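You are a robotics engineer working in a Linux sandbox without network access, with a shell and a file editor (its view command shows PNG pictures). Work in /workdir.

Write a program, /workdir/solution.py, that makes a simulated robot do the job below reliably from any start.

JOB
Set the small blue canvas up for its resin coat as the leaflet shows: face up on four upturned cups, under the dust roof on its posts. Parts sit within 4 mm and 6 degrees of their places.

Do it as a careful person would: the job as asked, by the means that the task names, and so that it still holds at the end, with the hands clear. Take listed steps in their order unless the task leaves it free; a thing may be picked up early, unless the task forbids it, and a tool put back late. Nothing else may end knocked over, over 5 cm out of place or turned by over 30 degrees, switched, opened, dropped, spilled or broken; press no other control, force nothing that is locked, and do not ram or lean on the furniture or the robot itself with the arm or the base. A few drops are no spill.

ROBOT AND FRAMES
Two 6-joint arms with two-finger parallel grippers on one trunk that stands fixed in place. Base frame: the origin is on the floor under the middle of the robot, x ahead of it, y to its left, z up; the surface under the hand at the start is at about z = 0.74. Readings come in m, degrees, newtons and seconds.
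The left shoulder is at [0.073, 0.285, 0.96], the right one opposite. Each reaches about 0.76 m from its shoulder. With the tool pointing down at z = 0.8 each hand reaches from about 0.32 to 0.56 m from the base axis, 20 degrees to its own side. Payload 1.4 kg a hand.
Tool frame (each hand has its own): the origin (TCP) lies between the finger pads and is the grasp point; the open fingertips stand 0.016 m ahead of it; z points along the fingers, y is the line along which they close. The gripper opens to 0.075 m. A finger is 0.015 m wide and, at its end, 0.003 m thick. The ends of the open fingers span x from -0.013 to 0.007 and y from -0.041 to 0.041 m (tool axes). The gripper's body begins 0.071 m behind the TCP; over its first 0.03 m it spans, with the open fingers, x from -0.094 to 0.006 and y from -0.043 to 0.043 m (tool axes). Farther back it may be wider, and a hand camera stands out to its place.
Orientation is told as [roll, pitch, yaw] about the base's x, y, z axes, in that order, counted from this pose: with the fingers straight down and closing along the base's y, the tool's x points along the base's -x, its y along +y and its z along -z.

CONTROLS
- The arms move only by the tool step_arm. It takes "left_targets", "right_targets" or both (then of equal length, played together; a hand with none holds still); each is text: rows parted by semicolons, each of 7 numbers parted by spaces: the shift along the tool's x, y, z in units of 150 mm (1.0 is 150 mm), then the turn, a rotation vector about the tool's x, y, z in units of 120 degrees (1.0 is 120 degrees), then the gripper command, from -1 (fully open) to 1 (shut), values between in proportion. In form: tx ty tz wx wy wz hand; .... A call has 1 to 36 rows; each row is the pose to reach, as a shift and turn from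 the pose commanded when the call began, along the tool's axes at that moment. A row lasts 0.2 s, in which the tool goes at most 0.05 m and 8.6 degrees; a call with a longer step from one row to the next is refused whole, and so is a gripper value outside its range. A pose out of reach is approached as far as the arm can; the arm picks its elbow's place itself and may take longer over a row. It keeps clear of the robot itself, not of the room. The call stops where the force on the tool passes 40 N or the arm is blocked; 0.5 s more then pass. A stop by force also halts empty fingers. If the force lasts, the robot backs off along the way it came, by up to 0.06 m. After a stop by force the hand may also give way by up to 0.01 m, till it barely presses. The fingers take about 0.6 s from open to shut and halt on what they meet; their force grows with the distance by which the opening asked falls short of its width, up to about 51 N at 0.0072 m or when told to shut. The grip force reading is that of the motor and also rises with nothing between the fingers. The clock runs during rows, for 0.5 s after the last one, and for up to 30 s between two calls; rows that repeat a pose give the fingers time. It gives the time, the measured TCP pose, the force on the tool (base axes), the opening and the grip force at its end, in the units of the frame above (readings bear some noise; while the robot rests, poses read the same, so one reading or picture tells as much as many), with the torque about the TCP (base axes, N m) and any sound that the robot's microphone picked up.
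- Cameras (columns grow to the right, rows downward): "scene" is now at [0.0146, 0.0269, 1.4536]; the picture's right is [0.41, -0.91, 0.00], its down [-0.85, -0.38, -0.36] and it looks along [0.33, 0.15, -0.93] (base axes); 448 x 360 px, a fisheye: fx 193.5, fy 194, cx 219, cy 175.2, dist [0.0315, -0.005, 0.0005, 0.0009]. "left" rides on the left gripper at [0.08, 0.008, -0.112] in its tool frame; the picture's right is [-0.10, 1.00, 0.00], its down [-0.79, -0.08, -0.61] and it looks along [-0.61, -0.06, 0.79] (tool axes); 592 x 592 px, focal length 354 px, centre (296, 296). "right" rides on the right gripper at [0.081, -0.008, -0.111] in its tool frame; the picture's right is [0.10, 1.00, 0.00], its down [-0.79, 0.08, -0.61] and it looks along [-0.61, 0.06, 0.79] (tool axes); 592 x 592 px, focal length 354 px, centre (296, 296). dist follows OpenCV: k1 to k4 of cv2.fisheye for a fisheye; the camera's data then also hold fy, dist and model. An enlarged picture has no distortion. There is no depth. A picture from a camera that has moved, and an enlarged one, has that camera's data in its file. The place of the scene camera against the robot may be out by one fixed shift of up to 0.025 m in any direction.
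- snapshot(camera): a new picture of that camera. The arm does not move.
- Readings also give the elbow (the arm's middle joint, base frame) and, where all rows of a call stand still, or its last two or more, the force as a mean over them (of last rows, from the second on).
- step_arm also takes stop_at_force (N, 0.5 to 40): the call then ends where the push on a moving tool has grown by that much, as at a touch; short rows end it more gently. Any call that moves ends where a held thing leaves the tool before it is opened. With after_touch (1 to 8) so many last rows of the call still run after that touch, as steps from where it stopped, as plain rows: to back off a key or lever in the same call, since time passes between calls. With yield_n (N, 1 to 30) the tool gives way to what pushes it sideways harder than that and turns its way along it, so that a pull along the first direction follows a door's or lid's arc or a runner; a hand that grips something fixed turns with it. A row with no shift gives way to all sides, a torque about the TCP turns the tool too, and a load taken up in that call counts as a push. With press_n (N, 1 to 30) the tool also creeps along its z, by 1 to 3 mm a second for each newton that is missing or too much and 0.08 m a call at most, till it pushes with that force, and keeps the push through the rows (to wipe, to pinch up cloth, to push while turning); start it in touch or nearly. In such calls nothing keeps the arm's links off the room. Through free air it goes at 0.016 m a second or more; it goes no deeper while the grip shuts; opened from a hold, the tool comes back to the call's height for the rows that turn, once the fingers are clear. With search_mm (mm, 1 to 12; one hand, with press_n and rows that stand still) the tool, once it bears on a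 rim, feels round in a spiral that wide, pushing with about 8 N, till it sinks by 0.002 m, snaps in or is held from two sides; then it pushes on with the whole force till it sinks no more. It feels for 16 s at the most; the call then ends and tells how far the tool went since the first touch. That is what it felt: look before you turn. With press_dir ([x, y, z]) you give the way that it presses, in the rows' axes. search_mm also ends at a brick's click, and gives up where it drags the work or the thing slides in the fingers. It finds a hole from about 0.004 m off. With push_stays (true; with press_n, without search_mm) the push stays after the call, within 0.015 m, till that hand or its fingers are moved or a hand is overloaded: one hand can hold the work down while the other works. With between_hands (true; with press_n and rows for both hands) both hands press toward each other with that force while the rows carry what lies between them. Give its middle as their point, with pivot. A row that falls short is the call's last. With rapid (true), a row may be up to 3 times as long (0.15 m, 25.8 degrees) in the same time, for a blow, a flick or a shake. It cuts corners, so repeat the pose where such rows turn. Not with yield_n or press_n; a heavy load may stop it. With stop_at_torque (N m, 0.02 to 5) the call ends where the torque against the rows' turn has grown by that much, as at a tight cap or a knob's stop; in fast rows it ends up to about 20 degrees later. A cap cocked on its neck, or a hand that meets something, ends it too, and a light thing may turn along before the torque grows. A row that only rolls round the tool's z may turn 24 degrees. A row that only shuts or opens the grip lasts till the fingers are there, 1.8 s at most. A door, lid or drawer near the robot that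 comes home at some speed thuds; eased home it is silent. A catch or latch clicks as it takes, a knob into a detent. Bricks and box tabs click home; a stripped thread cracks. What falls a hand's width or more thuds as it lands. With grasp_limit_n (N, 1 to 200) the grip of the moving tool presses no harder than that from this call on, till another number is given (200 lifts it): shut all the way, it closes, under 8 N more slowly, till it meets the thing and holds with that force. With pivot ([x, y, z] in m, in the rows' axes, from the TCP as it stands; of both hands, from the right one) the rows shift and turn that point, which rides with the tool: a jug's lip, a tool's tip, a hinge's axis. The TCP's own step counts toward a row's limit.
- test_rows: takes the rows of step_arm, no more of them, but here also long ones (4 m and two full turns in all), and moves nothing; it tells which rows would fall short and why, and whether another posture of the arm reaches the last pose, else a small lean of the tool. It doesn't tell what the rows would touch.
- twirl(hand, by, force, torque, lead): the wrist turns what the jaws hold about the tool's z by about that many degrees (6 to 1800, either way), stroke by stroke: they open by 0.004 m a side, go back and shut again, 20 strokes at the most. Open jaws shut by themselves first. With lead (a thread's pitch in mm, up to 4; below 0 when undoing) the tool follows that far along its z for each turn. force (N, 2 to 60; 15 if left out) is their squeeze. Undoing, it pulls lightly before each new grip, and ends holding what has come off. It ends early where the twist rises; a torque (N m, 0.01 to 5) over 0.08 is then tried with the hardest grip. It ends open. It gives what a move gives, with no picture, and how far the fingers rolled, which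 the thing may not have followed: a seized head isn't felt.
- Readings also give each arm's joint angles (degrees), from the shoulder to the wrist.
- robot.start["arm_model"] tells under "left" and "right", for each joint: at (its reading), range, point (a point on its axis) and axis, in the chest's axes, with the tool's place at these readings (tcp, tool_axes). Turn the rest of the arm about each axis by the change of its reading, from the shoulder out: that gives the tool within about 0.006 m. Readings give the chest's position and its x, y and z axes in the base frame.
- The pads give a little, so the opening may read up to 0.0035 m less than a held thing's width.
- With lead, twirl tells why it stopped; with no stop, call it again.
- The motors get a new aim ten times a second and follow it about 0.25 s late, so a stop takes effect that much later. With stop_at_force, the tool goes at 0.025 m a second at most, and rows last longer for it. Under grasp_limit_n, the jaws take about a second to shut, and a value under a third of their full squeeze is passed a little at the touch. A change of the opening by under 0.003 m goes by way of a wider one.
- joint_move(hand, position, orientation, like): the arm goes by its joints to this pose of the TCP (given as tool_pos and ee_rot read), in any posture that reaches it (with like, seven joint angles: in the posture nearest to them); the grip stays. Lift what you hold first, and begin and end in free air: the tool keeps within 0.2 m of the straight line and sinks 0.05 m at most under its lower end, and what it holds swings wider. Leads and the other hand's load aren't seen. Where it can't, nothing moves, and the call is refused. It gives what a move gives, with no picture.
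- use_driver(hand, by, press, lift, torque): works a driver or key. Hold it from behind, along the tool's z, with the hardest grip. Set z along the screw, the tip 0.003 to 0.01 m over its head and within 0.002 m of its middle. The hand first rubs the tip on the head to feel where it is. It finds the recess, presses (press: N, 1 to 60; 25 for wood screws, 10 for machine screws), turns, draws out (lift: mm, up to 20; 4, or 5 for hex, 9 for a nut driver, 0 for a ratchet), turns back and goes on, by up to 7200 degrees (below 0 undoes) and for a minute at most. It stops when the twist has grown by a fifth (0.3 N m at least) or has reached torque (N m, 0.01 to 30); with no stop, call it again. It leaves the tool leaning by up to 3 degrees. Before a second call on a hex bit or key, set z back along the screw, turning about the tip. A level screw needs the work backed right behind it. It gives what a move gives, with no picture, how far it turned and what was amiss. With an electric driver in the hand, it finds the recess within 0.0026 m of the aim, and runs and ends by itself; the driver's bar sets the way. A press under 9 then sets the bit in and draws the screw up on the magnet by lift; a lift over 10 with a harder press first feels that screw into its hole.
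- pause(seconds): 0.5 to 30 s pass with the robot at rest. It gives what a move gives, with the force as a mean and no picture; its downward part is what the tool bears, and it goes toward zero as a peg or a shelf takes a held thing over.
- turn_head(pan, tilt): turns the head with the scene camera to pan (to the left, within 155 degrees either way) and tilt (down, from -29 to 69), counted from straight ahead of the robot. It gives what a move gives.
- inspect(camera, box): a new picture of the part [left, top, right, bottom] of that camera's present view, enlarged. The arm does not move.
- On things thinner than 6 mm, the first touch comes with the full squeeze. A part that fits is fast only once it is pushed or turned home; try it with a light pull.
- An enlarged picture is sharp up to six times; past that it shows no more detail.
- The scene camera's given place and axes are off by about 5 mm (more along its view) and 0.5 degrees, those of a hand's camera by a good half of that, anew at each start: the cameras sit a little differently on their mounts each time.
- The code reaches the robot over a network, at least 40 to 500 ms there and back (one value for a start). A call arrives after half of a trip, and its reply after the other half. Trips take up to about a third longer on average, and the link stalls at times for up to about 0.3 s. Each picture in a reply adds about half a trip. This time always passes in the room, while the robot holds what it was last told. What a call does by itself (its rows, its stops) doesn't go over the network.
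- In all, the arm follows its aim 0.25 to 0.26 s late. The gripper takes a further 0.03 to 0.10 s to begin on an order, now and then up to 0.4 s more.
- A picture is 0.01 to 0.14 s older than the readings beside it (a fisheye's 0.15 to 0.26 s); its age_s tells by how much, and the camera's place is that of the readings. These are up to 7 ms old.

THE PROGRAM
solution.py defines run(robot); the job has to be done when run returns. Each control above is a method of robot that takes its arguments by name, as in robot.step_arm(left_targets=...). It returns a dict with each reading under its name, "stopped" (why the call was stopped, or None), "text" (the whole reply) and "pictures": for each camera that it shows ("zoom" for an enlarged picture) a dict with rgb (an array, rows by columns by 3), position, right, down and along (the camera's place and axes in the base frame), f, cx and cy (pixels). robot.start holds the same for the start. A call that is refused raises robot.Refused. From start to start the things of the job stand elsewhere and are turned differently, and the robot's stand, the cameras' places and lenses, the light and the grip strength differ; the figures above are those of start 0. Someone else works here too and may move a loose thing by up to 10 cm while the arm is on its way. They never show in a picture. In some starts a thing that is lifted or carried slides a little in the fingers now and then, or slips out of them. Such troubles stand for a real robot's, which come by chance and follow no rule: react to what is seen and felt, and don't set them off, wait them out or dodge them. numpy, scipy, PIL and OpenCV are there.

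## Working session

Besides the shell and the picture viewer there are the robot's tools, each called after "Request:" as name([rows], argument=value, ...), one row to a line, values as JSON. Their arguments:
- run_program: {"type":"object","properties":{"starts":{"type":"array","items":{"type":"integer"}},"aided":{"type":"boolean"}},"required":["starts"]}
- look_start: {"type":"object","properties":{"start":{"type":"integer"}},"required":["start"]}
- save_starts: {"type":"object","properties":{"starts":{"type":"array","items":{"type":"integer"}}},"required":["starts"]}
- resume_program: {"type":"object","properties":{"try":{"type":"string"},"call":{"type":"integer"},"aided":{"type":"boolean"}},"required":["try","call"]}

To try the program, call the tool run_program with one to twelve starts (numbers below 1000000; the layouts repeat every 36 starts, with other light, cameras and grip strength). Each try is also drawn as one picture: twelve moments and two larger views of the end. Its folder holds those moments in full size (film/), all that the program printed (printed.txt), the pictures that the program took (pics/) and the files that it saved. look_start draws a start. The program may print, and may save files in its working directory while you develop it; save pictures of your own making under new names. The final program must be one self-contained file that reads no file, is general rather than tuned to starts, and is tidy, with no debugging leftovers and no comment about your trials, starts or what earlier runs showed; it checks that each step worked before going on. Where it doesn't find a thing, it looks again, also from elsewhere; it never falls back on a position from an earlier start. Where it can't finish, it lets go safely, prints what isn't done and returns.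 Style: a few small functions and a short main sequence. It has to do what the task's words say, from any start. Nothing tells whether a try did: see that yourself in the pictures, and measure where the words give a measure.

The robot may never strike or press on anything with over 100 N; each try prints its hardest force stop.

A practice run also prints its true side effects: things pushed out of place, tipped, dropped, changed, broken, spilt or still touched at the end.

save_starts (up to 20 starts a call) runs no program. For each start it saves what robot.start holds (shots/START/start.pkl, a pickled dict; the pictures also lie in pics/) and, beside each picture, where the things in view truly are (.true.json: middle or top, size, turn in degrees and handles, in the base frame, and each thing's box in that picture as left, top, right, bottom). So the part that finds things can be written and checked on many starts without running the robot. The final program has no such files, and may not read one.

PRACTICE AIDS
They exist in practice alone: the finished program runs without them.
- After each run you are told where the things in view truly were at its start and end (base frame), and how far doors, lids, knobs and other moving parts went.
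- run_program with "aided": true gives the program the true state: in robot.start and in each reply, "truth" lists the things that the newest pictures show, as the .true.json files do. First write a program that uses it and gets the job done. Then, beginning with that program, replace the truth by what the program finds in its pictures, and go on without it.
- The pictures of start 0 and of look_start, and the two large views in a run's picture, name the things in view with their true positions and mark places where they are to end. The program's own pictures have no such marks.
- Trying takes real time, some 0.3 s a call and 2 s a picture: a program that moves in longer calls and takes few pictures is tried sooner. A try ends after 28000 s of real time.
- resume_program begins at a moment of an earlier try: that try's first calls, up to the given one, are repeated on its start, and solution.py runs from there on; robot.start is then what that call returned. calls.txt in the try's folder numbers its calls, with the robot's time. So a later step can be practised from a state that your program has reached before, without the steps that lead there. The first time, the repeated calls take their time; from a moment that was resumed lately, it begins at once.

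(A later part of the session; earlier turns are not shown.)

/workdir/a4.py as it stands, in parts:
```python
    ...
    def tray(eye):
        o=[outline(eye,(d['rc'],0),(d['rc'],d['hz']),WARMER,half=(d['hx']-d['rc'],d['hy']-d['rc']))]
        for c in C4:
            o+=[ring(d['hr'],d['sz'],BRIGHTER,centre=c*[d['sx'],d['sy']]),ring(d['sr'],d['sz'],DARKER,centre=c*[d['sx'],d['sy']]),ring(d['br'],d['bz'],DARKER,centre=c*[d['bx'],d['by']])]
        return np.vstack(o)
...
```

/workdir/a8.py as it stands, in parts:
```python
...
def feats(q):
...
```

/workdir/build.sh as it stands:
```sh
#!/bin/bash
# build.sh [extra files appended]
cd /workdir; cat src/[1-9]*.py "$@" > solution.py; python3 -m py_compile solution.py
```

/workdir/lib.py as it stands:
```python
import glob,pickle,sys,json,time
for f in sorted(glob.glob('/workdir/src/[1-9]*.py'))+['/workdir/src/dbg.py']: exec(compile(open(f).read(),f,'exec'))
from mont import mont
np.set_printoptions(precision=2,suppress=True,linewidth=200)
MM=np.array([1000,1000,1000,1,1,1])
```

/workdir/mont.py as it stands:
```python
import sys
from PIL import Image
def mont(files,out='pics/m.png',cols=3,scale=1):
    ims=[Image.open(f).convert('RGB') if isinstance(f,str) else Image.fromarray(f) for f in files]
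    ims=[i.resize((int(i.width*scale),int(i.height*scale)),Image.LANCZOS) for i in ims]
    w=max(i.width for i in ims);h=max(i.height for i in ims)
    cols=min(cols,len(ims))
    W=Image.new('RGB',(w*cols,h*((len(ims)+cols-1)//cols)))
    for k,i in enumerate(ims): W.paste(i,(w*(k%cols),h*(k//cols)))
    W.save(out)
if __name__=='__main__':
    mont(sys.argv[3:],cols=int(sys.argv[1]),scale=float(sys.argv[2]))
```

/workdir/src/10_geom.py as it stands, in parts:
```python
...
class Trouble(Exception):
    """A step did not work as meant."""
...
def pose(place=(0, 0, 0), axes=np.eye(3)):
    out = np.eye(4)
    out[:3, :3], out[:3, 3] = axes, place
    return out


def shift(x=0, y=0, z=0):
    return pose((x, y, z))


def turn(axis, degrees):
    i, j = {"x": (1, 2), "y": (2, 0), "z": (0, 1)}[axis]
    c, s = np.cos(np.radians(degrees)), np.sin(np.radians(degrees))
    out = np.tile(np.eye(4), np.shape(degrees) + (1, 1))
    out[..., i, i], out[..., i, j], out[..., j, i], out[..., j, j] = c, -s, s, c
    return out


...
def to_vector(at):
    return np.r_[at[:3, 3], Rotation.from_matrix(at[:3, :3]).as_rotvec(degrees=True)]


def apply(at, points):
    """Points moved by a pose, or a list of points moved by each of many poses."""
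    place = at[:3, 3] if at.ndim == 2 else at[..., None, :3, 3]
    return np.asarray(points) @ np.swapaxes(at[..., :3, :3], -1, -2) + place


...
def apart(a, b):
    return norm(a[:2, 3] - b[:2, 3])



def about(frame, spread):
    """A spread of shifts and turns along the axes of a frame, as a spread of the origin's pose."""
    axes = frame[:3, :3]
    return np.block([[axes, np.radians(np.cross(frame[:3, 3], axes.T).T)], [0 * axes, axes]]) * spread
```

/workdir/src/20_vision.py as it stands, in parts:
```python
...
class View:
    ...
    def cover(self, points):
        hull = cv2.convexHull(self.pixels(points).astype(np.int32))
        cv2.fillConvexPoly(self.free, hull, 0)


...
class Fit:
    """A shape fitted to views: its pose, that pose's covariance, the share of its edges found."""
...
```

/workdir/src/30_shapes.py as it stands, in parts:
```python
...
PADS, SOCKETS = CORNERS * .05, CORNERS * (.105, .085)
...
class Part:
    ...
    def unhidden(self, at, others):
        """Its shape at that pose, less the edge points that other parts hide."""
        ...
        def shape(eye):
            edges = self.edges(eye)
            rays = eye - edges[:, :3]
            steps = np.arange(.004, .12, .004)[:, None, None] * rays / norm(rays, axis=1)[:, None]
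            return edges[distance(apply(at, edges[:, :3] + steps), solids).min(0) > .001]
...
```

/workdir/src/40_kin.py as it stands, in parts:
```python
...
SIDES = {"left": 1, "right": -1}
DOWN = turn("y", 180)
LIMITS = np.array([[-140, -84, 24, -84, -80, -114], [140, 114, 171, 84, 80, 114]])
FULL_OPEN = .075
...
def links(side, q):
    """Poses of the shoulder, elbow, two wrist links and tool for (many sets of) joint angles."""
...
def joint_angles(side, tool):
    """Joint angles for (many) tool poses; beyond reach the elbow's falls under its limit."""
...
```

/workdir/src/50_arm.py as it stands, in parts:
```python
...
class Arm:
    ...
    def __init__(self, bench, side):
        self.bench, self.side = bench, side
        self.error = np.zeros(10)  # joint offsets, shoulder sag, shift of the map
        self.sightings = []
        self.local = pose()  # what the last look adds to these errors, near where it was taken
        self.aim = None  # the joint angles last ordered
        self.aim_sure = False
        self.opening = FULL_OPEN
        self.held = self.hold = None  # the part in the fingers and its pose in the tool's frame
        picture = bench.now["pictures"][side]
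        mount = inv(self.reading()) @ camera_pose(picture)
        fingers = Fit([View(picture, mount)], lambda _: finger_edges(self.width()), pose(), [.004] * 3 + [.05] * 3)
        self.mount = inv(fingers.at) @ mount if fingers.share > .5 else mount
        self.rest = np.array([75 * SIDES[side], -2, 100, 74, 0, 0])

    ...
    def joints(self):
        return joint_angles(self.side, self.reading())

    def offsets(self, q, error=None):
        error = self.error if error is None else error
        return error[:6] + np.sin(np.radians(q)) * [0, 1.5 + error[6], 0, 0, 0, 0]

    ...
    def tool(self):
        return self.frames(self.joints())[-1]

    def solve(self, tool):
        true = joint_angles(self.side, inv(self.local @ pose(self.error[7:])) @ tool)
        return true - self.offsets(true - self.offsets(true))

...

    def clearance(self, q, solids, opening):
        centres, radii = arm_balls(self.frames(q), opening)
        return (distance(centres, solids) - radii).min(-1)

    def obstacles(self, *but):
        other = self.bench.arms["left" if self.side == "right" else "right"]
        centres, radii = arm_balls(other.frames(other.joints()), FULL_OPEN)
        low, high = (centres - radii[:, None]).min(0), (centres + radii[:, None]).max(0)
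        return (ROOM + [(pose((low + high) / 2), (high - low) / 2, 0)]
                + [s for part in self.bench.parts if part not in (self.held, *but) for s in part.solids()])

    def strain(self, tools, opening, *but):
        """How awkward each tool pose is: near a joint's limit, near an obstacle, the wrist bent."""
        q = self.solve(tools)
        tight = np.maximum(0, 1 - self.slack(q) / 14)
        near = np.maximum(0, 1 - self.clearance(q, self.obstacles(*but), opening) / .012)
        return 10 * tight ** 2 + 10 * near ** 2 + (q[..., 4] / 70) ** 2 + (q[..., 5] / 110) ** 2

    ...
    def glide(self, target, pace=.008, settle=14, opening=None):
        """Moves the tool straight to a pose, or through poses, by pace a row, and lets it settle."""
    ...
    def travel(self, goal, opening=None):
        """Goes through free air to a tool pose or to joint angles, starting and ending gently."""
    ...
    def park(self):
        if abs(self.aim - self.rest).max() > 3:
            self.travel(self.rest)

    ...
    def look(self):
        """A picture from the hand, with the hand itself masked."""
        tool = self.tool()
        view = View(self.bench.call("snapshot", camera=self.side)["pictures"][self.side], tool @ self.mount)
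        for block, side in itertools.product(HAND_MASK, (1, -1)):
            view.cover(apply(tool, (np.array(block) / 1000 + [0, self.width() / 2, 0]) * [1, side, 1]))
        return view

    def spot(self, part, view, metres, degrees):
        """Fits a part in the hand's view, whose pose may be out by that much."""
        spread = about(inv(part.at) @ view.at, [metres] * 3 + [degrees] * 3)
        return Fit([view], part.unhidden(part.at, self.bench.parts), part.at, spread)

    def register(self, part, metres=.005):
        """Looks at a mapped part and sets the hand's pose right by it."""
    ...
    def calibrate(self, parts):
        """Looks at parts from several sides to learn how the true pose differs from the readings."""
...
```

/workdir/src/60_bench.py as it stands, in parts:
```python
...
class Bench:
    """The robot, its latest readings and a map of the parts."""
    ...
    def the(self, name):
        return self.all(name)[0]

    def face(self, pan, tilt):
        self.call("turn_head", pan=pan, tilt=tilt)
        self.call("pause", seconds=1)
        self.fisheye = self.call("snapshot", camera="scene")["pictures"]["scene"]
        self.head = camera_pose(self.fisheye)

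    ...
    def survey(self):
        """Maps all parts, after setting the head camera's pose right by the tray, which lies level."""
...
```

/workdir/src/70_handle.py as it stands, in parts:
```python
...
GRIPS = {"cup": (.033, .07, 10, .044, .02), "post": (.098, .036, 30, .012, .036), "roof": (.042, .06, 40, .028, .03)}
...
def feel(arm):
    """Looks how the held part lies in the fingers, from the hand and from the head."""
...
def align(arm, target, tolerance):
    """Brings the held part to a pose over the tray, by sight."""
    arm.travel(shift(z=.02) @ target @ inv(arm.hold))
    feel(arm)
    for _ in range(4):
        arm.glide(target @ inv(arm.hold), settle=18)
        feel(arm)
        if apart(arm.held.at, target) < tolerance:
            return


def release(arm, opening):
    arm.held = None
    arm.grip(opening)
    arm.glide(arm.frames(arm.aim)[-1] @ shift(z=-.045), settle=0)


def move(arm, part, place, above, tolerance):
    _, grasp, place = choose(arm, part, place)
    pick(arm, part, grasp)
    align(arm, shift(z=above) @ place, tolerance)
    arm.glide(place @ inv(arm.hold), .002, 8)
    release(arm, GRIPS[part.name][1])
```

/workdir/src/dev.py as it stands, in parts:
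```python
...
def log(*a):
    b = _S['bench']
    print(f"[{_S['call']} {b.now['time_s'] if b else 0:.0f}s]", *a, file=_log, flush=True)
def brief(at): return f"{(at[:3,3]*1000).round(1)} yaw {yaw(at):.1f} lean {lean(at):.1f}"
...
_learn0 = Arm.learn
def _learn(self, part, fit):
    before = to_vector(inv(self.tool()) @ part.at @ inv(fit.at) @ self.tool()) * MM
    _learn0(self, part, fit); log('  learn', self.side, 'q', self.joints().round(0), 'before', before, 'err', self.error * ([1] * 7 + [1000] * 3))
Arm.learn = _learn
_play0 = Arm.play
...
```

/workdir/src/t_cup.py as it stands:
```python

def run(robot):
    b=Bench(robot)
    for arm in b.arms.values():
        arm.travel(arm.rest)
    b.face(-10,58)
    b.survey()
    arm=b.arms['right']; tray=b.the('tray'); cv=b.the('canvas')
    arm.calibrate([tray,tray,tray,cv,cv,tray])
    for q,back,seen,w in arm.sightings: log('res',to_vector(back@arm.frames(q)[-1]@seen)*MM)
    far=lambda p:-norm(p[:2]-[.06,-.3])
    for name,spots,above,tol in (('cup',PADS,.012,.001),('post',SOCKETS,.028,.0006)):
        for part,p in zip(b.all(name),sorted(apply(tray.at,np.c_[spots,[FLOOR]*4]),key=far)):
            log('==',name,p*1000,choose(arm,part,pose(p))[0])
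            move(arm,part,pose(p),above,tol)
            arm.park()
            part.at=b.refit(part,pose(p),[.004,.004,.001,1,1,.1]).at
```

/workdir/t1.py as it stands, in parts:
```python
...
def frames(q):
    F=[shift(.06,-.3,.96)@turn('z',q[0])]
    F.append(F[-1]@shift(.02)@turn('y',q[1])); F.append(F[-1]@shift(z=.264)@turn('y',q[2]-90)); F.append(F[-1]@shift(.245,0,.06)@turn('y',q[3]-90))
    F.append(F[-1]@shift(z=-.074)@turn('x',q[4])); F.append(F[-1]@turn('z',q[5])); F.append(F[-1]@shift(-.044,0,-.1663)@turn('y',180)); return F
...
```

```bash
cd /workdir && cat > src/t_cal.py <<'E'

def run(robot):
    b=Bench(robot); out={}
    for arm in b.arms.values():
        arm.travel(arm.rest)
    b.face(-10,58)
    b.survey(); tray=b.the('tray'); rng=np.random.default_rng(3)
    for arm in b.arms.values():
        arm.calibrate([tray]*4); rows=[]
        q=rng.uniform(LIMITS[0]+10,LIMITS[1]-10,(150000,6)); q[:,0]=rng.uniform(-20,80,len(q))*-SIDES[arm.side]; q[:,1]=rng.uniform(-30,90,len(q))
        cam=arm.frames(q)[-1]@arm.mount; p=(inv(cam)@tray.at)[:,:3,3]
        ok=(p[:,2]>.2)&(p[:,2]<.36)&(abs(p[:,0]/p[:,2])<.4)&(abs(p[:,1]/p[:,2]+.33)<.25)&(cam[:,2,3]>.86)
        q=q[ok]; q=q[arm.clearance(q,arm.obstacles(),FULL_OPEN)>.045]
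        pick_=[q[0]]
        for k in range(21): pick_.append(q[np.argmax(np.min([norm((q-x)*[1,1.5,1.5,1,1,.5],axis=1) for x in pick_],0))])
        for x in sorted(pick_,key=lambda x:x[5]):
            try: arm.travel(x); arm.glide(arm.frames(x)[-1],settle=10)
            except Trouble: continue
            f=arm.spot(tray,arm.look(),.008,1.5)
            rows.append((arm.joints(),tray.at@inv(f.at)@arm.tool(),f.share,f.count,f.cov))
        out[arm.side]=(rows,tray.at,arm.mount); arm.park()
    pickle.dump(out,open('d.pkl','wb'))
E
./build.sh src/t_cal.py src/dev.py
```

```text
(no output)
```

Request:
run_program(starts=[2,3,8], aided=true)

```text
start 2: the program ran to its end; ended at 411 s after 175 calls; force stops 0; side effects: none; picture: runs/016_start2/film.png
truly, at the start (base frame, m): drip tray middle [0.429, 0.034, 0.753], turned -3.0 degrees; riser cup middle [0.31, -0.139, 0.762], turned -91.0 degrees; riser cup middle [0.306, -0.259, 0.762], turned -1.0 degrees; riser cup middle [0.336, -0.333, 0.762], turned -14.0 degrees; riser cup middle [0.384, -0.177, 0.762], turned -114.0 degrees; small blue canvas middle [0.521, -0.204, 0.784], turned -93.0 degrees; roof post middle [0.431, -0.337, 0.804], turned -90.0 degrees; roof post middle [0.475, -0.336, 0.804], turned -90.0 degrees; roof post middle [0.519, -0.336, 0.804], turned -90.0 degrees; roof post middle [0.563, -0.336, 0.804], turned -90.0 degrees; dust roof middle [0.422, 0.317, 0.766], turned 167.0 degrees; yellow t-shirt middle [0.443, -0.581, 0.766], its own corners (two of the hem, then the upper outer ends) [[0.461, -0.589, 0.741], [0.427, -0.531, 0.741], [0.405, -0.494, 0.745], [0.509, -0.654, 0.741]], the middle of its top edge [0.442, -0.466, 0.741], 24% lying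 open; canvas block middle [0.521, -0.204, 0.757], turned -93.0 degrees; post holder middle [0.497, -0.336, 0.753], turned -90.0 degrees; coating leaflet middle [0.677, 0.111, 0.873], turned -90.0 degrees
truly, at the end (base frame, m): drip tray middle [0.429, 0.034, 0.753], turned -3.0 degrees; riser cup middle [0.31, -0.139, 0.762], turned -91.0 degrees; riser cup middle [0.306, -0.259, 0.762], turned -1.0 degrees; riser cup middle [0.336, -0.333, 0.762], turned -14.0 degrees; riser cup middle [0.384, -0.177, 0.762], turned -114.0 degrees; small blue canvas middle [0.521, -0.204, 0.784], turned -93.0 degrees; roof post middle [0.431, -0.337, 0.804], turned -90.0 degrees; roof post middle [0.475, -0.336, 0.804], turned -90.0 degrees; roof post middle [0.519, -0.336, 0.804], turned -90.0 degrees; dust roof middle [0.422, 0.317, 0.766], turned 167.0 degrees; yellow t-shirt middle [0.443, -0.581, 0.766], its own corners (two of the hem, then the upper outer ends) [[0.461, -0.589, 0.741], [0.427, -0.531, 0.741], [0.405, -0.494, 0.745], [0.509, -0.654, 0.741]], the middle of its top edge [0.442, -0.466, 0.741], 24% lying open; red tape gun middle [0.445, 0.589, 0.769], turned 10.0 degrees
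truly, parts that move: brown carton right bottom flap turns from 90 (shut) to 0 (open) degrees: -0 at the start, -0 to -0 on the way, -0 at the end

start 3: the program ran to its end; ended at 406 s after 175 calls; force stops 0; side effects: none; picture: runs/016_start3/film.png
truly, at the start (base frame, m): drip tray middle [0.504, -0.033, 0.753], turned -82.0 degrees; riser cup middle [0.323, -0.139, 0.762], turned -155.0 degrees; riser cup middle [0.34, -0.244, 0.762], turned -108.0 degrees; riser cup middle [0.404, -0.378, 0.762], turned 8.0 degrees; riser cup middle [0.419, -0.217, 0.762], turned 5.0 degrees; small blue canvas middle [0.571, -0.257, 0.784], turned -88.0 degrees; roof post middle [0.488, -0.374, 0.804], turned -90.0 degrees; roof post middle [0.532, -0.374, 0.804], turned -90.0 degrees; roof post middle [0.576, -0.374, 0.804], turned -90.0 degrees; roof post middle [0.62, -0.375, 0.804], turned -90.0 degrees; dust roof middle [0.472, 0.279, 0.766], turned -172.0 degrees; yellow t-shirt middle [0.493, -0.631, 0.766], its own corners (two of the hem, then the upper outer ends) [[0.511, -0.639, 0.741], [0.477, -0.581, 0.741], [0.455, -0.544, 0.745], [0.559, -0.704, 0.741]], the middle of its top edge [0.492, -0.516, 0.741], 24% lying open
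truly, at the end (base frame, m): drip tray middle [0.504, -0.033, 0.753], turned -82.0 degrees; riser cup middle [0.323, -0.139, 0.762], turned -155.0 degrees; riser cup middle [0.34, -0.244, 0.762], turned -108.0 degrees; riser cup middle [0.419, -0.217, 0.762], turned 5.0 degrees; small blue canvas middle [0.571, -0.257, 0.784], turned -88.0 degrees; roof post middle [0.488, -0.374, 0.804], turned -90.0 degrees; roof post middle [0.532, -0.374, 0.804], turned -90.0 degrees; roof post middle [0.576, -0.374, 0.804], turned -90.0 degrees; roof post middle [0.62, -0.375, 0.804], turned -90.0 degrees; dust roof middle [0.472, 0.279, 0.766], turned -172.0 degrees; yellow t-shirt middle [0.493, -0.631, 0.766], its own corners (two of the hem, then the upper outer ends) [[0.511, -0.639, 0.741], [0.477, -0.581, 0.741], [0.455, -0.544, 0.745], [0.559, -0.704, 0.741]], the middle of its top edge [0.492, -0.516, 0.741], 24% lying open; brown carton back bottom flap middle [0.372, 0.815, 0.751], turned to 0.0 degrees (shut 90.0, open 0.0)
truly, parts that move: brown carton back bottom flap turns from 90 (shut) to 0 (open) degrees: 0 at the start, 0 to 0 on the way, 0 at the end; brown carton right bottom flap turns from 90 (shut) to 0 (open) degrees: -0 at the start, -0 to -0 on the way, -0 at the end

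start 8: the program ran to its end; ended at 417 s after 175 calls; force stops 0; side effects: none; picture: runs/016_start8/film.png
truly, at the start (base frame, m): drip tray middle [0.473, -0.119, 0.753], turned 88.0 degrees; riser cup middle [0.715, -0.324, 0.762], turned 6.0 degrees; riser cup middle [0.359, -0.294, 0.762], turned 95.0 degrees; riser cup middle [0.331, -0.403, 0.762], turned -4.0 degrees; riser cup middle [0.405, -0.406, 0.762], turned 99.0 degrees; small blue canvas middle [0.544, -0.353, 0.784], turned -86.0 degrees; roof post middle [0.512, -0.482, 0.804], turned -94.0 degrees; roof post middle [0.556, -0.485, 0.804], turned -94.0 degrees; roof post middle [0.599, -0.489, 0.804], turned -94.0 degrees; roof post middle [0.643, -0.492, 0.804], turned -94.0 degrees; dust roof middle [0.449, 0.187, 0.766], turned -170.0 degrees; canvas block middle [0.544, -0.353, 0.757], turned -86.0 degrees; post holder middle [0.577, -0.487, 0.753], turned -94.0 degrees; yellow t-shirt middle [0.493, -0.731, 0.766], its own corners (two of the hem, then the upper outer ends) [[0.511, -0.739, 0.741], [0.477, -0.681, 0.741], [0.455, -0.644, 0.745], [0.559, -0.804, 0.741]], the middle of its top edge [0.492, -0.616, 0.741], 24% lying open
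truly, at the end (base frame, m): drip tray middle [0.473, -0.119, 0.753], turned 88.0 degrees; riser cup middle [0.715, -0.324, 0.762], turned 6.0 degrees; riser cup middle [0.359, -0.294, 0.762], turned 95.0 degrees; riser cup middle [0.331, -0.403, 0.762], turned -4.0 degrees; riser cup middle [0.405, -0.406, 0.762], turned 99.0 degrees; small blue canvas middle [0.544, -0.353, 0.784], turned -86.0 degrees; roof post middle [0.512, -0.482, 0.804], turned -94.0 degrees; roof post middle [0.556, -0.485, 0.804], turned -94.0 degrees; roof post middle [0.599, -0.489, 0.804], turned -94.0 degrees; roof post middle [0.643, -0.492, 0.804], turned -94.0 degrees; dust roof middle [0.407, 0.139, 0.766], turned -173.0 degrees; brown carton back bottom flap middle [0.372, 0.715, 0.751], turned to 0.0 degrees (shut 90.0, open 0.0)
truly, parts that move: brown carton back bottom flap turns from 90 (shut) to 0 (open) degrees: 0 at the start, 0 to 0 on the way, 0 at the end; brown carton right bottom flap turns from 90 (shut) to 0 (open) degrees: -0 at the start, -0 to -0 on the way, -0 at the end; brown carton right wall turns from 90 (shut) to 0 (open) degrees: 2 at the start, 2 to 2 on the way, 2 at the end
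```

```bash
cd /workdir && cat > a10.py <<'E'
from lib import *
exec(open('a8.py').read().split("W=np.array")[0].split("\n",2)[2])
sets=[]
for s in (2,3,8):
    for side,(rows,tray,mount) in pickle.load(open(f'runs/016_start{s}/d.pkl','rb')).items():
        sets.append([(q,links(side,q)[-1],t) for q,t,sh,n,cov in rows if sh>.6 and n>200])
print([len(s) for s in sets])
W=np.array([1000,1000,1000,4,4,4])
def test(own,shared,show=False):
    A=[];b=[]
    for j,rows in enumerate(sets):
        for q,H,true in rows:
            f=feats(q)
            for i in range(4): f['g%d'%(i+2)]=[f['grav'][i]]
            o=np.array(sum([f[k] for k in own],[])).T; n=o.shape[1]
            sh=np.array(sum([f[k] for k in shared],[])).reshape(-1,6).T
            a=np.zeros((6,n*len(sets))); a[:,j*n:j*n+n]=o
            A.append(np.c_[a,sh]*W[:,None]); b.append(np.r_[true[:3,3]-H[:3,3],to_vector(true@inv(H))[3:]]*W)
    A=np.vstack(A);b=np.concatenate(b); x=np.linalg.solve(A.T@A+.05*np.eye(A.shape[1]),A.T@b)
    print(own,shared,((b-A@x).reshape(-1,6)/W*MM).std(0),x[n*len(sets):].round(2))
    if show: print(x[:n*len(sets)].reshape(-1,n).round(1))
test(['off','base'],[])
test(['off','base'],['g2'])
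test(['off','base'],['g3'],True)
test(['off','base'],['grav'])
test(['off','base'],['grav','tpos'])
test(['off','base'],['grav','link'])
test(['off','base'],['grav','gain'])
test(['off','base','grav'],[],True)
test(['off','base','trot'],['grav'])
test(['off','base','brot'],['grav'])
test(['off','base','tpos'],['grav'])
test(['off','base','gain'],['grav'])
test(['off','base','trot','brot','tpos','grav','gain'],[])
E
python3 a10.py
```

```text
[22, 22, 20, 22, 21, 22]
['off', 'base'] [] [1.32 1.35 2.01 0.28 0.34 0.23] []
['off', 'base'] ['g2'] [1.32 1.36 2.01 0.28 0.34 0.23] [0.]
['off', 'base'] ['g3'] [1.29 1.36 1.99 0.29 0.35 0.23] [0.05]
[[  0.2   0.5   0.4  -2.7   1.3   2.4 -10.9 -13.3   5.6]
 [  0.3   0.2   0.4   0.2  -1.1  -2.2   1.1 -14.9   2.7]
 [  0.1   0.7  -0.8  -0.7   0.2   0.3  -4.2  -6.1   2.8]
 [ -0.5   0.3   0.3   0.5   0.5   3.4   6.   -4.    1.6]
 [ -0.1   0.8   0.3   1.3   2.1  -2.6  -4.2  -7.7   5.4]
 [  0.1  -0.2   0.3   0.6   0.4  -5.7  -3.   -9.4   0.5]]
['off', 'base'] ['grav'] [1.2  1.37 1.95 0.28 0.33 0.23] [ 0.03  0.07  0.45 -0.1 ]
['off', 'base'] ['grav', 'tpos'] [1.21 1.38 1.93 0.28 0.33 0.23] [ 0.03  0.07  0.44 -0.12 -0.19 -0.14 -0.19]
['off', 'base'] ['grav', 'link'] [1.16 1.35 1.96 0.27 0.32 0.23] [ 0.04  0.01  0.44 -0.17  1.67 -0.    0.74 -0.59 -0.    0.51 -0.78 -0.   -0.6   0.45 -0.   -0.25]
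['off', 'base'] ['grav', 'gain'] [1.14 1.36 1.94 0.27 0.33 0.23] [ 0.17  0.03  0.36  0.82  0.11 -0.74  0.18 -0.01  0.37  0.02]
['off', 'base', 'grav'] [] [1.12 1.32 1.93 0.27 0.31 0.24] []
[[  0.2   0.3  -0.4  -2.9   1.3   2.4 -11.3 -13.3   5.4   0.    0.2   0.6  -0.7]
 [  0.3   0.6   0.   -0.1  -1.1  -2.2   0.6 -15.3   3.7  -0.    0.1   0.3  -0. ]
 [  0.1   0.2  -0.9  -0.9   0.2   0.3  -3.8  -6.4   2.3   0.    0.1   0.7   0.8]
 [ -0.4  -0.7   0.4   0.6   0.4   3.3   6.7  -4.   -0.5   0.1   0.    0.5  -0.3]
 [ -0.1   0.4   0.8   1.4   2.1  -2.6  -3.9  -7.8   4.4   0.   -0.1   0.    0. ]
 [  0.1  -0.8   0.3   0.7   0.4  -5.6  -2.8  -9.2  -0.7   0.    0.    0.4  -0.3]]
['off', 'base', 'trot'] ['grav'] [1.22 1.39 1.9  0.24 0.29 0.21] [ 0.03  0.07  0.43 -0.1 ]
['off', 'base', 'brot'] ['grav'] [1.03 1.33 1.48 0.21 0.29 0.19] [0.03 0.04 0.43 0.76]
['off', 'base', 'tpos'] ['grav'] [1.19 1.39 1.82 0.27 0.33 0.24] [ 0.03  0.07  0.43 -0.12]
['off', 'base', 'gain'] ['grav'] [1.12 1.33 1.87 0.26 0.31 0.24] [0.16 0.04 0.38 0.93]
['off', 'base', 'trot', 'brot', 'tpos', 'grav', 'gain'] [] [0.89 1.2  1.32 0.18 0.22 0.14] []
```

```bash
cd /workdir && python3 - <<'E'
s=open('src/50_arm.py').read()
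s=s.replace("np.zeros(10)  # joint offsets, shoulder sag, shift of the map","np.zeros(9)  # the joints' offsets and the shoulder's shift")
a=s.index('    def offsets(');b=s.index('    def clearance(')
s=s[:a]+'''    def frames(self, q):
        base = self.local @ pose(self.error[6:])
        return [base @ at for at in links(self.side, q + self.error[:6])]

    def tool(self):
        return self.frames(self.joints())[-1]

    def solve(self, tool):
        return joint_angles(self.side, inv(self.local @ pose(self.error[6:])) @ tool) - self.error[:6]

    def learn(self, sightings):
        """Fits the arm's errors to pairs of joint readings and true tool poses."""
        def misfit(error):
            gaps = [to_vector(inv(true) @ pose(error[6:]) @ links(self.side, q + error[:6])[-1])
                    / ([.0017] * 3 + [.3] * 3) for q, true in sightings]
            return np.concatenate(gaps + [error / [.5, .7, .7, 3, 2.5, 5, .02, .02, .005]])
        self.error = least_squares(misfit, self.error, x_scale=[1] * 6 + [.005] * 3, loss="soft_l1", f_scale=2).x

    def slack(self, q):
        """Degrees left to the nearest joint limit."""
        true = q + self.error[:6]
        return np.minimum(np.minimum(q, true) - LIMITS[0], LIMITS[1] - np.maximum(q, true)).min(-1)

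'''+s[b:]
s=s.replace("        self.sightings = []\n","")
s=s.replace('''        return 10 * tight ** 2 + 10 * near ** 2 + (q''','''        straight = np.maximum(0, 80 - q[..., 2]) / 20
        return 10 * tight ** 2 + 10 * near ** 2 + straight ** 2 + (q''')
a=s.index('    def spot(')
s=s[:a]+'''    def register(self, part, metres=.005, degrees=.5):
        """Looks at a mapped part and sets the hand's pose, which may be out by that much, right by it."""
        view = self.look()
        free = view.free.copy()
        if self.held:
            edges = self.held.edges((inv(self.hold) @ self.mount)[:3, 3])
            view.cover(apply(self.tool() @ self.hold, edges[:, :3] + .0015 * edges[:, 6:9]))
        others = [other for other in self.bench.parts if other is not self.held]
        fit = Fit([view], part.unhidden(part.at, others), part.at,
                  about(inv(part.at) @ view.at, [metres] * 3 + [degrees] * 3))
        if fit.share < .5:
            raise Trouble(f"the {part.name} is not where it was")
        self.local = part.at @ inv(fit.at) @ self.local
        view.at, view.free = self.tool() @ self.mount, free
        return view

    def calibrate(self):
        """Looks at the tray from several sides to learn how the true pose differs from the readings."""
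        tray, sightings = self.bench.the("tray"), []
        around, tilt, roll = np.random.default_rng(0).uniform([-120, -20, -25], [120, 30, 25], (600, 3)).T
        choices = self.solve(pose(tray.at[:3, 3]) @ turn("z", around) @ turn("y", -tilt) @ turn("x", roll)
                             @ DOWN @ pose(-apply(self.mount, [0, -.07, .29])))
        choices = choices[(self.slack(choices) > 15) & (self.clearance(choices, self.obstacles(), FULL_OPEN) > .07)]
        novelty = -abs(choices[:, 4:]).sum(1)
        for _ in range(4):
            q = choices[novelty.argmax()]
            novelty = np.minimum(novelty if sightings else np.inf, norm((choices - q) * [1, 1, 1, 1, 1, .5], axis=1))
            self.travel(q)
            self.register(tray, *((.008, 2) if sightings else (.016, 4)))
            sightings.append((self.joints(), self.tool()))
            self.learn(sightings)
        self.park()
'''
open('src/50_arm.py','w').write(s)
s=open('src/dev.py').read()
a=s.index('def _learn');b=s.index('Arm.learn = _learn')
s=s[:a]+'''def _learn(self, s):
    _learn0(self, s); log('  learn', self.side, 'err', self.error * ([1] * 6 + [1000] * 3))
'''+s[b:]
open('src/dev.py','w').write(s)
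s=open('src/70_handle.py').read()
s=s.replace('''    for _ in range(4):
        arm.glide(target @ inv(arm.hold), settle=18)
        feel(arm)
        if apart(arm.held.at, target) < tolerance:
            return
''','''    lead = pose()
    for _ in range(4):
        arm.glide(lead @ target @ inv(arm.hold), settle=18)
        feel(arm)
        if apart(arm.held.at, target) < tolerance:
            break
        lead = shift(*.6 * (target - arm.held.at)[:2, 3]) @ lead
    return lead
''').replace('''    align(arm, shift(z=above) @ place, tolerance)
    arm.glide(place @''','''    lead = align(arm, shift(z=above) @ place, tolerance)
    arm.glide(lead @ place @''').replace('''    release(arm, GRIPS''','''    log('sunk to',brief(part.at))
    release(arm, GRIPS''')
open('src/70_handle.py','w').write(s)
s=open('src/t_cup.py').read()
s=s.replace("arm.calibrate([tray,tray,tray,cv,cv,tray])","arm.calibrate()").replace("    for q,back,seen,w in arm.sightings: log('res',to_vector(back@arm.frames(q)[-1]@seen)*MM)\n","")
s=s.replace(".012,.001),('post',SOCKETS,.028,.0006)",".02,.002),('post',SOCKETS,.033,.0008)")
open('src/t_cup.py','w').write(s)
E
./build.sh src/t_cup.py src/dev.py
```

```text
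(no output)
```

Request:
run_program(starts=[0], aided=true)

```text
start 0: the program ran to its end; ended at 462 s after 215 calls; force stops 0; side effects: none; picture: runs/017_start0/film.png
truly, at the start (base frame, m): drip tray middle [0.41, 0.006, 0.753], turned -89.0 degrees; riser cup middle [0.324, -0.191, 0.762], turned 137.0 degrees; riser cup middle [0.315, -0.303, 0.762], turned -92.0 degrees; riser cup middle [0.263, -0.378, 0.762], turned -162.0 degrees; riser cup middle [0.342, -0.423, 0.762], turned -107.0 degrees; small blue canvas middle [0.471, -0.265, 0.784], turned -90.0 degrees; roof post middle [0.41, -0.383, 0.804], turned -90.0 degrees; roof post middle [0.454, -0.383, 0.804], turned -90.0 degrees; roof post middle [0.498, -0.383, 0.804], turned -90.0 degrees; roof post middle [0.542, -0.383, 0.804], turned -90.0 degrees; dust roof middle [0.394, 0.288, 0.766], turned 80.0 degrees; yellow t-shirt middle [0.443, -0.631, 0.766], its own corners (two of the hem, then the upper outer ends) [[0.461, -0.639, 0.741], [0.427, -0.581, 0.741], [0.405, -0.544, 0.745], [0.509, -0.704, 0.741]], the middle of its top edge [0.442, -0.516, 0.741], 24% lying open; post holder middle [0.476, -0.383, 0.753], turned -90.0 degrees; canvas block middle [0.471, -0.265, 0.757], turned -90.0 degrees; coating leaflet middle [0.657, 0.048, 0.873], turned -85.0 degrees
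truly, at the end (base frame, m): drip tray middle [0.41, 0.006, 0.753], turned -89.0 degrees; riser cup middle [0.458, 0.057, 0.766], turned 155.0 degrees; riser cup middle [0.359, 0.055, 0.766], turned -50.0 degrees; riser cup middle [0.463, -0.043, 0.766], turned -60.0 degrees; riser cup middle [0.361, -0.045, 0.766], turned -10.0 degrees; small blue canvas middle [0.471, -0.265, 0.784], turned -90.0 degrees; roof post middle [0.493, 0.114, 0.804], turned -28.0 degrees; roof post middle [0.294, 0.063, 0.758], turned -33.0 degrees; roof post middle [0.498, -0.096, 0.804], turned -53.0 degrees; roof post middle [0.445, -0.19, 0.746], turned -58.0 degrees; dust roof middle [0.394, 0.288, 0.766], turned 80.0 degrees; red tape gun middle [0.445, 0.539, 0.769], turned 10.0 degrees; yellow t-shirt middle [0.443, -0.631, 0.766], its own corners (two of the hem, then the upper outer ends) [[0.461, -0.639, 0.741], [0.427, -0.581, 0.741], [0.405, -0.544, 0.745], [0.509, -0.704, 0.741]], the middle of its top edge [0.442, -0.516, 0.741], 24% lying open; brown carton back bottom flap middle [0.322, 0.815, 0.751], turned to 0.0 degrees (shut 90.0, open 0.0); post holder middle [0.464, -0.384, 0.753], turned -90.0 degrees
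truly, parts that move: brown carton back bottom flap turns from 90 (shut) to 0 (open) degrees: 0 at the start, 0 to 0 on the way, 0 at the end; brown carton right bottom flap turns from 90 (shut) to 0 (open) degrees: -0 at the start, -0 to -0 on the way, -0 at the end; brown carton right wall turns from 90 (shut) to 0 (open) degrees: 2 at the start, 2 to 2 on the way, 2 at the end
```

```bash
cd /workdir && grep -E "==|sunk|run/refit|TROUBLE|STOP|SOUND|learn|feel" runs/017_start0/log.txt | cut -c1-170
```

```text
[25 40s]   learn right err [ 0.1  0.3  0.2  4.4 -0.1  6.   5.   6.1 -0.6]
[27 44s]   learn right err [-0.2  0.2  0.4  4.  -0.1  6.4  3.3  7.7 -0.7]
[29 50s]   learn right err [-0.1  0.3  0.4  3.8 -0.1  6.3  3.3  7.  -0.8]
[31 53s]   learn right err [-0.3  0.1  0.6  3.7 -0.2  6.6  2.1  9.  -1.2]
[32 58s] == cup [443.6  60.6 744. ] 0.7273001536355952
[41 81s]   fit21 feel/register tray sh 0.94 n 98 [395.6  13.1 739.8] yaw 91.1 lean 0.4 d [ 1.   3.4 -0.2] T [410, 6, 740] -89.0 0
[42 81s]   fit22 align/feel cup sh 0.99 n 75 [445.2  58.7 787.1] yaw 17.7 lean 1.2 d [ 0.3  1.1 -0.3] T [460, 54, 787] 154.0 1
[44 86s]   fit23 feel/register tray sh 0.93 n 87 [394.8   9.6 740.6] yaw 91.1 lean 0.3 d [ 0.2 -0.1  0.6] T [410, 6, 740] -89.0 0
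[45 86s]   fit24 align/feel cup sh 0.97 n 75 [442.2  60.4 762.5] yaw 18.0 lean 0.6 d [-0.2 -0.2  0.3] T [457, 57, 762] 154.0 1
[46 91s] sunk to [443.2  60.7 744.4] yaw 18.1 lean 0.2
[50 100s]   fit25 run/refit cup sh 0.94 n 29 [442.2  60.3 743.8] yaw 0.0 lean 0.4 d [-1.4 -0.4 -0.2] T [458, 57, 744] 154.0 0
[50 100s] == cup [445.5 -39.4 744. ] 0.34166056449646376
[59 123s]   fit28 feel/register tray sh 0.93 n 154 [394.3  11.7 739.4] yaw 91.4 lean 0.1 d [-0.3  2.  -0.6] T [409, 6, 740] -89.0 0
[60 123s]   fit29 align/feel cup sh 1.00 n 73 [451.  -43.5 789.9] yaw 100.8 lean 2.8 d [ 0.8 -1.2  1.7] T [465, -48, 789] -61.0 1
[62 128s]   fit30 feel/register tray sh 0.93 n 146 [395.7   8.6 740.4] yaw 90.8 lean 0.1 d [ 1.1 -1.   0.4] T [409, 6, 740] -89.0 0
[63 128s]   fit31 align/feel cup sh 0.99 n 70 [443.5 -39.5 760.9] yaw 102.2 lean 0.9 d [-0.  -0.1  0.2] T [459, -43, 760] -60.0 3
[65 133s]   fit32 feel/register tray sh 0.91 n 139 [394.3  10.  739.8] yaw 91.3 lean 0.1 d [-0.3  0.4 -0.2] T [409, 6, 740] -89.0 0
[66 133s]   fit33 align/feel cup sh 0.97 n 68 [445.2 -39.9 763.7] yaw 101.8 lean 0.9 d [0.  0.2 0.4] T [460, -43, 762] -60.0 3
[67 138s] sunk to [447.1 -39.7 744.8] yaw 102.0 lean 0.1
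[71 147s]   fit34 run/refit cup sh 0.90 n 28 [446.7 -39.3 743.9] yaw 0.0 lean 0.3 d [ 1.2  0.  -0.1] T [462, -43, 744] -60.0 0
[71 147s] == cup [343.6  58.7 744. ] 0.1366010878311678
[80 169s]   fit37 feel/register tray sh 0.95 n 124 [394.7  12.7 741.7] yaw 91.3 lean 0.5 d [0.1 3.  1.7] T [410, 6, 740] -89.0 0
[81 169s]   fit38 align/feel cup sh 0.99 n 74 [344.6  55.  785.2] yaw 41.9 lean 1.2 d [-0.2 -0.2 -0.7] T [359, 51, 786] -50.0 1
[83 175s]   fit39 feel/register tray sh 0.92 n 94 [394.4  10.  740.7] yaw 91.1 lean 0.1 d [-0.1  0.3  0.7] T [410, 6, 740] -89.0 0
[84 175s]   fit40 align/feel cup sh 0.97 n 73 [342.4  56.8 761.5] yaw 42.2 lean 1.5 d [0.1 0.2 0.6] T [357, 52, 762] -50.0 0
[86 180s]   fit41 feel/register tray sh 0.95 n 106 [395.2   8.7 739.6] yaw 91.0 lean 0.0 d [ 0.6 -1.  -0.4] T [410, 6, 740] -89.0 0
[87 180s]   fit42 align/feel cup sh 0.97 n 73 [342.6  59.8 763.6] yaw 42.2 lean 1.3 d [-0.2 -0.2 -0.2] T [357, 56, 763] -50.0 1
[88 184s] sunk to [343.3  59.2 743.9] yaw 42.0 lean 0.1
[92 193s]   fit43 run/refit cup sh 0.93 n 28 [343.1  58.5 743.9] yaw 0.0 lean 0.1 d [-0.5 -0.2 -0.1] T [358, 55, 744] -50.0 0
[92 193s] == cup [345.5 -41.3 744. ] 0.14404604857780462
[101 216s]   fit46 feel/register tray sh 0.94 n 279 [393.4  10.8 740.3] yaw 91.4 lean 0.4 d [-1.2  1.1  0.3] T [410, 6, 740] -89.0 0
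[102 216s]   fit47 align/feel cup sh 0.94 n 67 [348.2 -46.1 786.3] yaw 94.8 lean 3.2 d [ 0.1 -0.3  1. ] T [362, -51, 787] -12.0 1
[104 221s]   fit48 feel/register tray sh 0.95 n 232 [394.5   9.2 739.8] yaw 91.0 lean 0.1 d [-0.1 -0.4 -0.2] T [410, 6, 740] -89.0 0
[105 221s]   fit49 align/feel cup sh 0.99 n 70 [345.  -42.3 764.6] yaw 96.3 lean 0.7 d [-0.2 -0.5  0.4] T [360, -46, 763] -10.0 3
[106 226s] sunk to [345.4 -41.5 744.6] yaw 96.0 lean 0.4
[110 235s]   fit50 run/refit cup sh 0.93 n 28 [344.4 -42.  743.9] yaw -0.0 lean 0.1 d [-1.1 -0.8 -0.1] T [360, -46, 744] -10.0 0
[110 235s] == post [477.5 116.3 744. ] 2.047173769728
[119 257s]   fit53 feel/register tray sh 0.94 n 63 [396.8  12.8 743. ] yaw 91.1 lean 0.2 d [2.2 3.2 3. ] T [410, 6, 740] -89.0 0
[120 257s]   fit54 align/feel post sh 0.85 n 71 [476.2 107.8 800.6] yaw 60.3 lean 1.2 d [ 1.2 -2.3  1.5] T [491, 105, 800] -28.0 1
[122 263s]   fit55 feel/register tray sh 0.92 n 55 [394.    9.4 739.9] yaw 91.0 lean 0.1 d [-0.5 -0.3 -0.1] T [410, 6, 740] -89.0 0
[123 263s]   fit56 align/feel post sh 0.82 n 70 [477.2 114.9 774.5] yaw 60.0 lean 0.4 d [-0.2 -0.3  0.1] T [492, 112, 774] -29.0 1
[125 268s]   fit57 feel/register tray sh 0.90 n 52 [395.2   9.4 739.5] yaw 91.0 lean 0.1 d [ 0.6 -0.2 -0.5] T [410, 6, 740] -89.0 0
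[126 268s]   fit58 align/feel post sh 0.86 n 73 [475.3 115.8 773.6] yaw 60.0 lean 0.7 d [ 0.   0.1 -0.1] T [491, 113, 773] -29.0 1
[128 272s]   fit59 feel/register tray sh 0.90 n 53 [395.    9.8 740. ] yaw 91.0 lean 0.1 d [ 0.4  0.1 -0. ] T [410, 6, 740] -89.0 0
[129 272s]   fit60 align/feel post sh 0.84 n 72 [477.9 115.4 770.8] yaw 60.1 lean 0.8 d [-0.2 -0.1  0. ] T [493, 113, 770] -29.0 1
[131 277s]   fit61 feel/register tray sh 0.90 n 54 [393.8  10.6 739. ] yaw 91.2 lean 0.0 d [-0.7  0.9 -1. ] T [410, 6, 740] -89.0 0
[132 277s]   fit62 align/feel post sh 0.83 n 70 [479.4 116.2 774.8] yaw 59.8 lean 0.4 d [ 0.3  0.3 -0. ] T [494, 113, 774] -29.0 1
[133 284s] sunk to [477.5 117.4 745.2] yaw 60.1 lean 0.4
[137 293s]   fit63 run/refit post sh 0.94 n 49 [477.5 116.8 743.9] yaw 0.0 lean 0.3 d [-0.1  0.5 -0.1] T [492, 114, 744] -28.0 0
[137 293s] == post [307.6 113.  744. ] 0.4777474435308947
[146 316s]   fit66 feel/register tray sh 0.89 n 122 [396.9  14.5 741.9] yaw 91.2 lean 0.8 d [2.3 4.8 1.9] T [410, 7, 740] -89.0 0
[147 316s]   fit67 align/feel post sh 0.92 n 81 [303.5 102.8 798.8] yaw 65.1 lean 1.7 d [-1.  -2.   1.7] T [319, 100, 798] -24.0 1
[149 322s]   fit68 feel/register tray sh 0.90 n 112 [394.5   8.8 738.7] yaw 90.6 lean 0.4 d [-0.1 -0.9 -1.3] T [410, 7, 740] -89.0 0
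[150 322s]   fit69 align/feel post sh 0.92 n 80 [305.6 111.9 777.2] yaw 66.4 lean 1.4 d [-0.6 -0.1 -0.5] T [321, 108, 776] -23.0 0
[152 327s]   fit70 feel/register tray sh 0.89 n 107 [394.5  10.9 739.5] yaw 91.0 lean 0.3 d [-0.1  1.3 -0.5] T [410, 7, 740] -89.0 0
[153 327s]   fit71 align/feel post sh 0.92 n 79 [306.9 110.7 773.6] yaw 66.1 lean 1.3 d [ 0.1  0.4 -0.6] T [321, 107, 772] -23.0 1
[155 332s]   fit72 feel/register tray sh 0.91 n 116 [394.4   9.7 739.1] yaw 91.1 lean 0.2 d [-0.2  0.  -0.9] T [410, 7, 740] -89.0 0
[156 332s]   fit73 align/feel post sh 0.86 n 72 [308.5 114.5 776. ] yaw 66.1 lean 0.3 d [-0.1  0.1  0.1] T [322, 109, 774] -23.0 2
[158 336s]   fit74 feel/register tray sh 0.90 n 113 [394.8  10.3 739.9] yaw 91.0 lean 0.2 d [ 0.2  0.6 -0.1] T [410, 7, 740] -89.0 0
[159 336s]   fit75 align/feel post sh 0.88 n 74 [306.7 112.4 773.6] yaw 66.3 lean 1.6 d [ 0.2  0.2 -1.1] T [320, 108, 772] -23.0 2
[160 342s] sunk to [315.3 125.7 765.4] yaw 65.9 lean 2.6
[164 352s]   fit76 run/refit post sh 0.37 n 19 [300.3 113.1 743.8] yaw -0.0 lean 0.8 d [-7.3  0.1 -0.2] T [295, 63, 737] -31.0 102
[164 352s] == post [481.6 -93.7 744. ] 0.4465602594834417
[173 374s]   fit79 feel/register tray sh 0.91 n 146 [397.7  11.  736.2] yaw 91.2 lean 0.5 d [ 3.1  1.3 -3.8] T [410, 7, 740] -89.0 0
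[174 374s]   fit80 align/feel post sh 0.71 n 66 [472.9 -99.3 803.1] yaw 36.0 lean 2.2 d [-1.1 -1.6  0.8] T [489, -103, 803] -53.0 1
[176 379s]   fit81 feel/register tray sh 0.86 n 124 [395.3   9.7 740.2] yaw 91.0 lean 0.3 d [0.7 0.  0.2] T [410, 7, 740] -89.0 0
[177 379s]   fit82 align/feel post sh 0.76 n 70 [479.7 -95.1 775.3] yaw 36.1 lean 1.1 d [-0.7 -0.6 -0. ] T [494, -98, 775] -53.0 1
[179 384s]   fit83 feel/register tray sh 0.86 n 126 [393.9  10.2 739.2] yaw 91.3 lean 0.2 d [-0.7  0.5 -0.8] T [410, 7, 740] -89.0 0
[180 384s]   fit84 align/feel post sh 0.72 n 66 [483.  -93.8 777.2] yaw 35.8 lean 0.0 d [ 0.3  0.3 -0.1] T [497, -98, 776] -53.0 2
[182 389s]   fit85 feel/register tray sh 0.86 n 125 [395.    9.7 740.3] yaw 91.1 lean 0.1 d [0.5 0.  0.3] T [410, 7, 740] -89.0 0
[183 389s]   fit86 align/feel post sh 0.68 n 63 [481.2 -93.5 776.5] yaw 36.1 lean 0.3 d [-0.7 -0.2  0.9] T [496, -97, 774] -53.0 2
[184 395s] sunk to [480.8 -93.4 745.7] yaw 36.0 lean 0.2
[188 404s]   fit87 run/refit post sh 0.85 n 44 [482.3 -92.8 743.9] yaw -0.0 lean 0.1 d [ 0.7  0.8 -0.1] T [498, -96, 744] -53.0 0
[188 404s] == post [311.6 -96.9 744. ] 0.47136816506604895
[197 427s]   fit90 feel/register tray sh 0.89 n 236 [397.4  12.4 739. ] yaw 91.1 lean 0.8 d [ 2.8  2.7 -1. ] T [410, 6, 740] -89.0 0
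[198 427s]   fit91 align/feel post sh 0.98 n 79 [ 311.4 -103.9  801.6] yaw 48.0 lean 1.7 d [-3.  -1.5  2.3] T [327, -106, 799] -42.0 1
[200 432s]   fit92 feel/register tray sh 0.82 n 199 [395.5   8.4 739.1] yaw 90.8 lean 0.2 d [ 0.9 -1.2 -0.9] T [410, 6, 740] -89.0 0
[201 432s]   fit93 align/feel post sh 0.90 n 70 [311.6 -95.6 776.2] yaw 48.3 lean 0.2 d [ 0.7  0.6 -0.2] T [326, -100, 774] -42.0 1
[203 437s]   fit94 feel/register tray sh 0.79 n 181 [395.    9.  740.3] yaw 91.1 lean 0.3 d [ 0.4 -0.7  0.3] T [410, 6, 740] -89.0 0
[204 437s]   fit95 align/feel post sh 0.89 n 70 [308.5 -99.4 773.9] yaw 48.0 lean 0.5 d [0.3 0.1 0.3] T [324, -104, 772] -42.0 0
[206 442s]   fit96 feel/register tray sh 0.81 n 199 [393.6  10.4 739.5] yaw 91.2 lean 0.3 d [-1.   0.7 -0.5] T [410, 6, 740] -89.0 0
[207 442s]   fit97 align/feel post sh 0.95 n 76 [312.7 -97.3 777.3] yaw 48.1 lean 0.9 d [-0.3 -0.1 -0.3] T [329, -101, 775] -42.0 0
[209 447s]   fit98 feel/register tray sh 0.84 n 201 [395.2   9.6 740.9] yaw 91.0 lean 0.1 d [ 0.6 -0.1  0.9] T [410, 6, 740] -89.0 0
[210 447s]   fit99 align/feel post sh 0.87 n 69 [311.5 -98.8 775.3] yaw 48.1 lean 0.4 d [-0.   0.   0.1] T [327, -103, 773] -42.0 0
[211 453s] sunk to [335.8 -75.4 763.9] yaw 48.1 lean 5.2
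[215 462s]   fit100 run/refit post sh 0.50 n 26 [ 305.9 -103.7  743.9] yaw 0.0 lean 0.9 d [-5.7 -6.8 -0.1] T [445, -190, 738] -58.0 90
```

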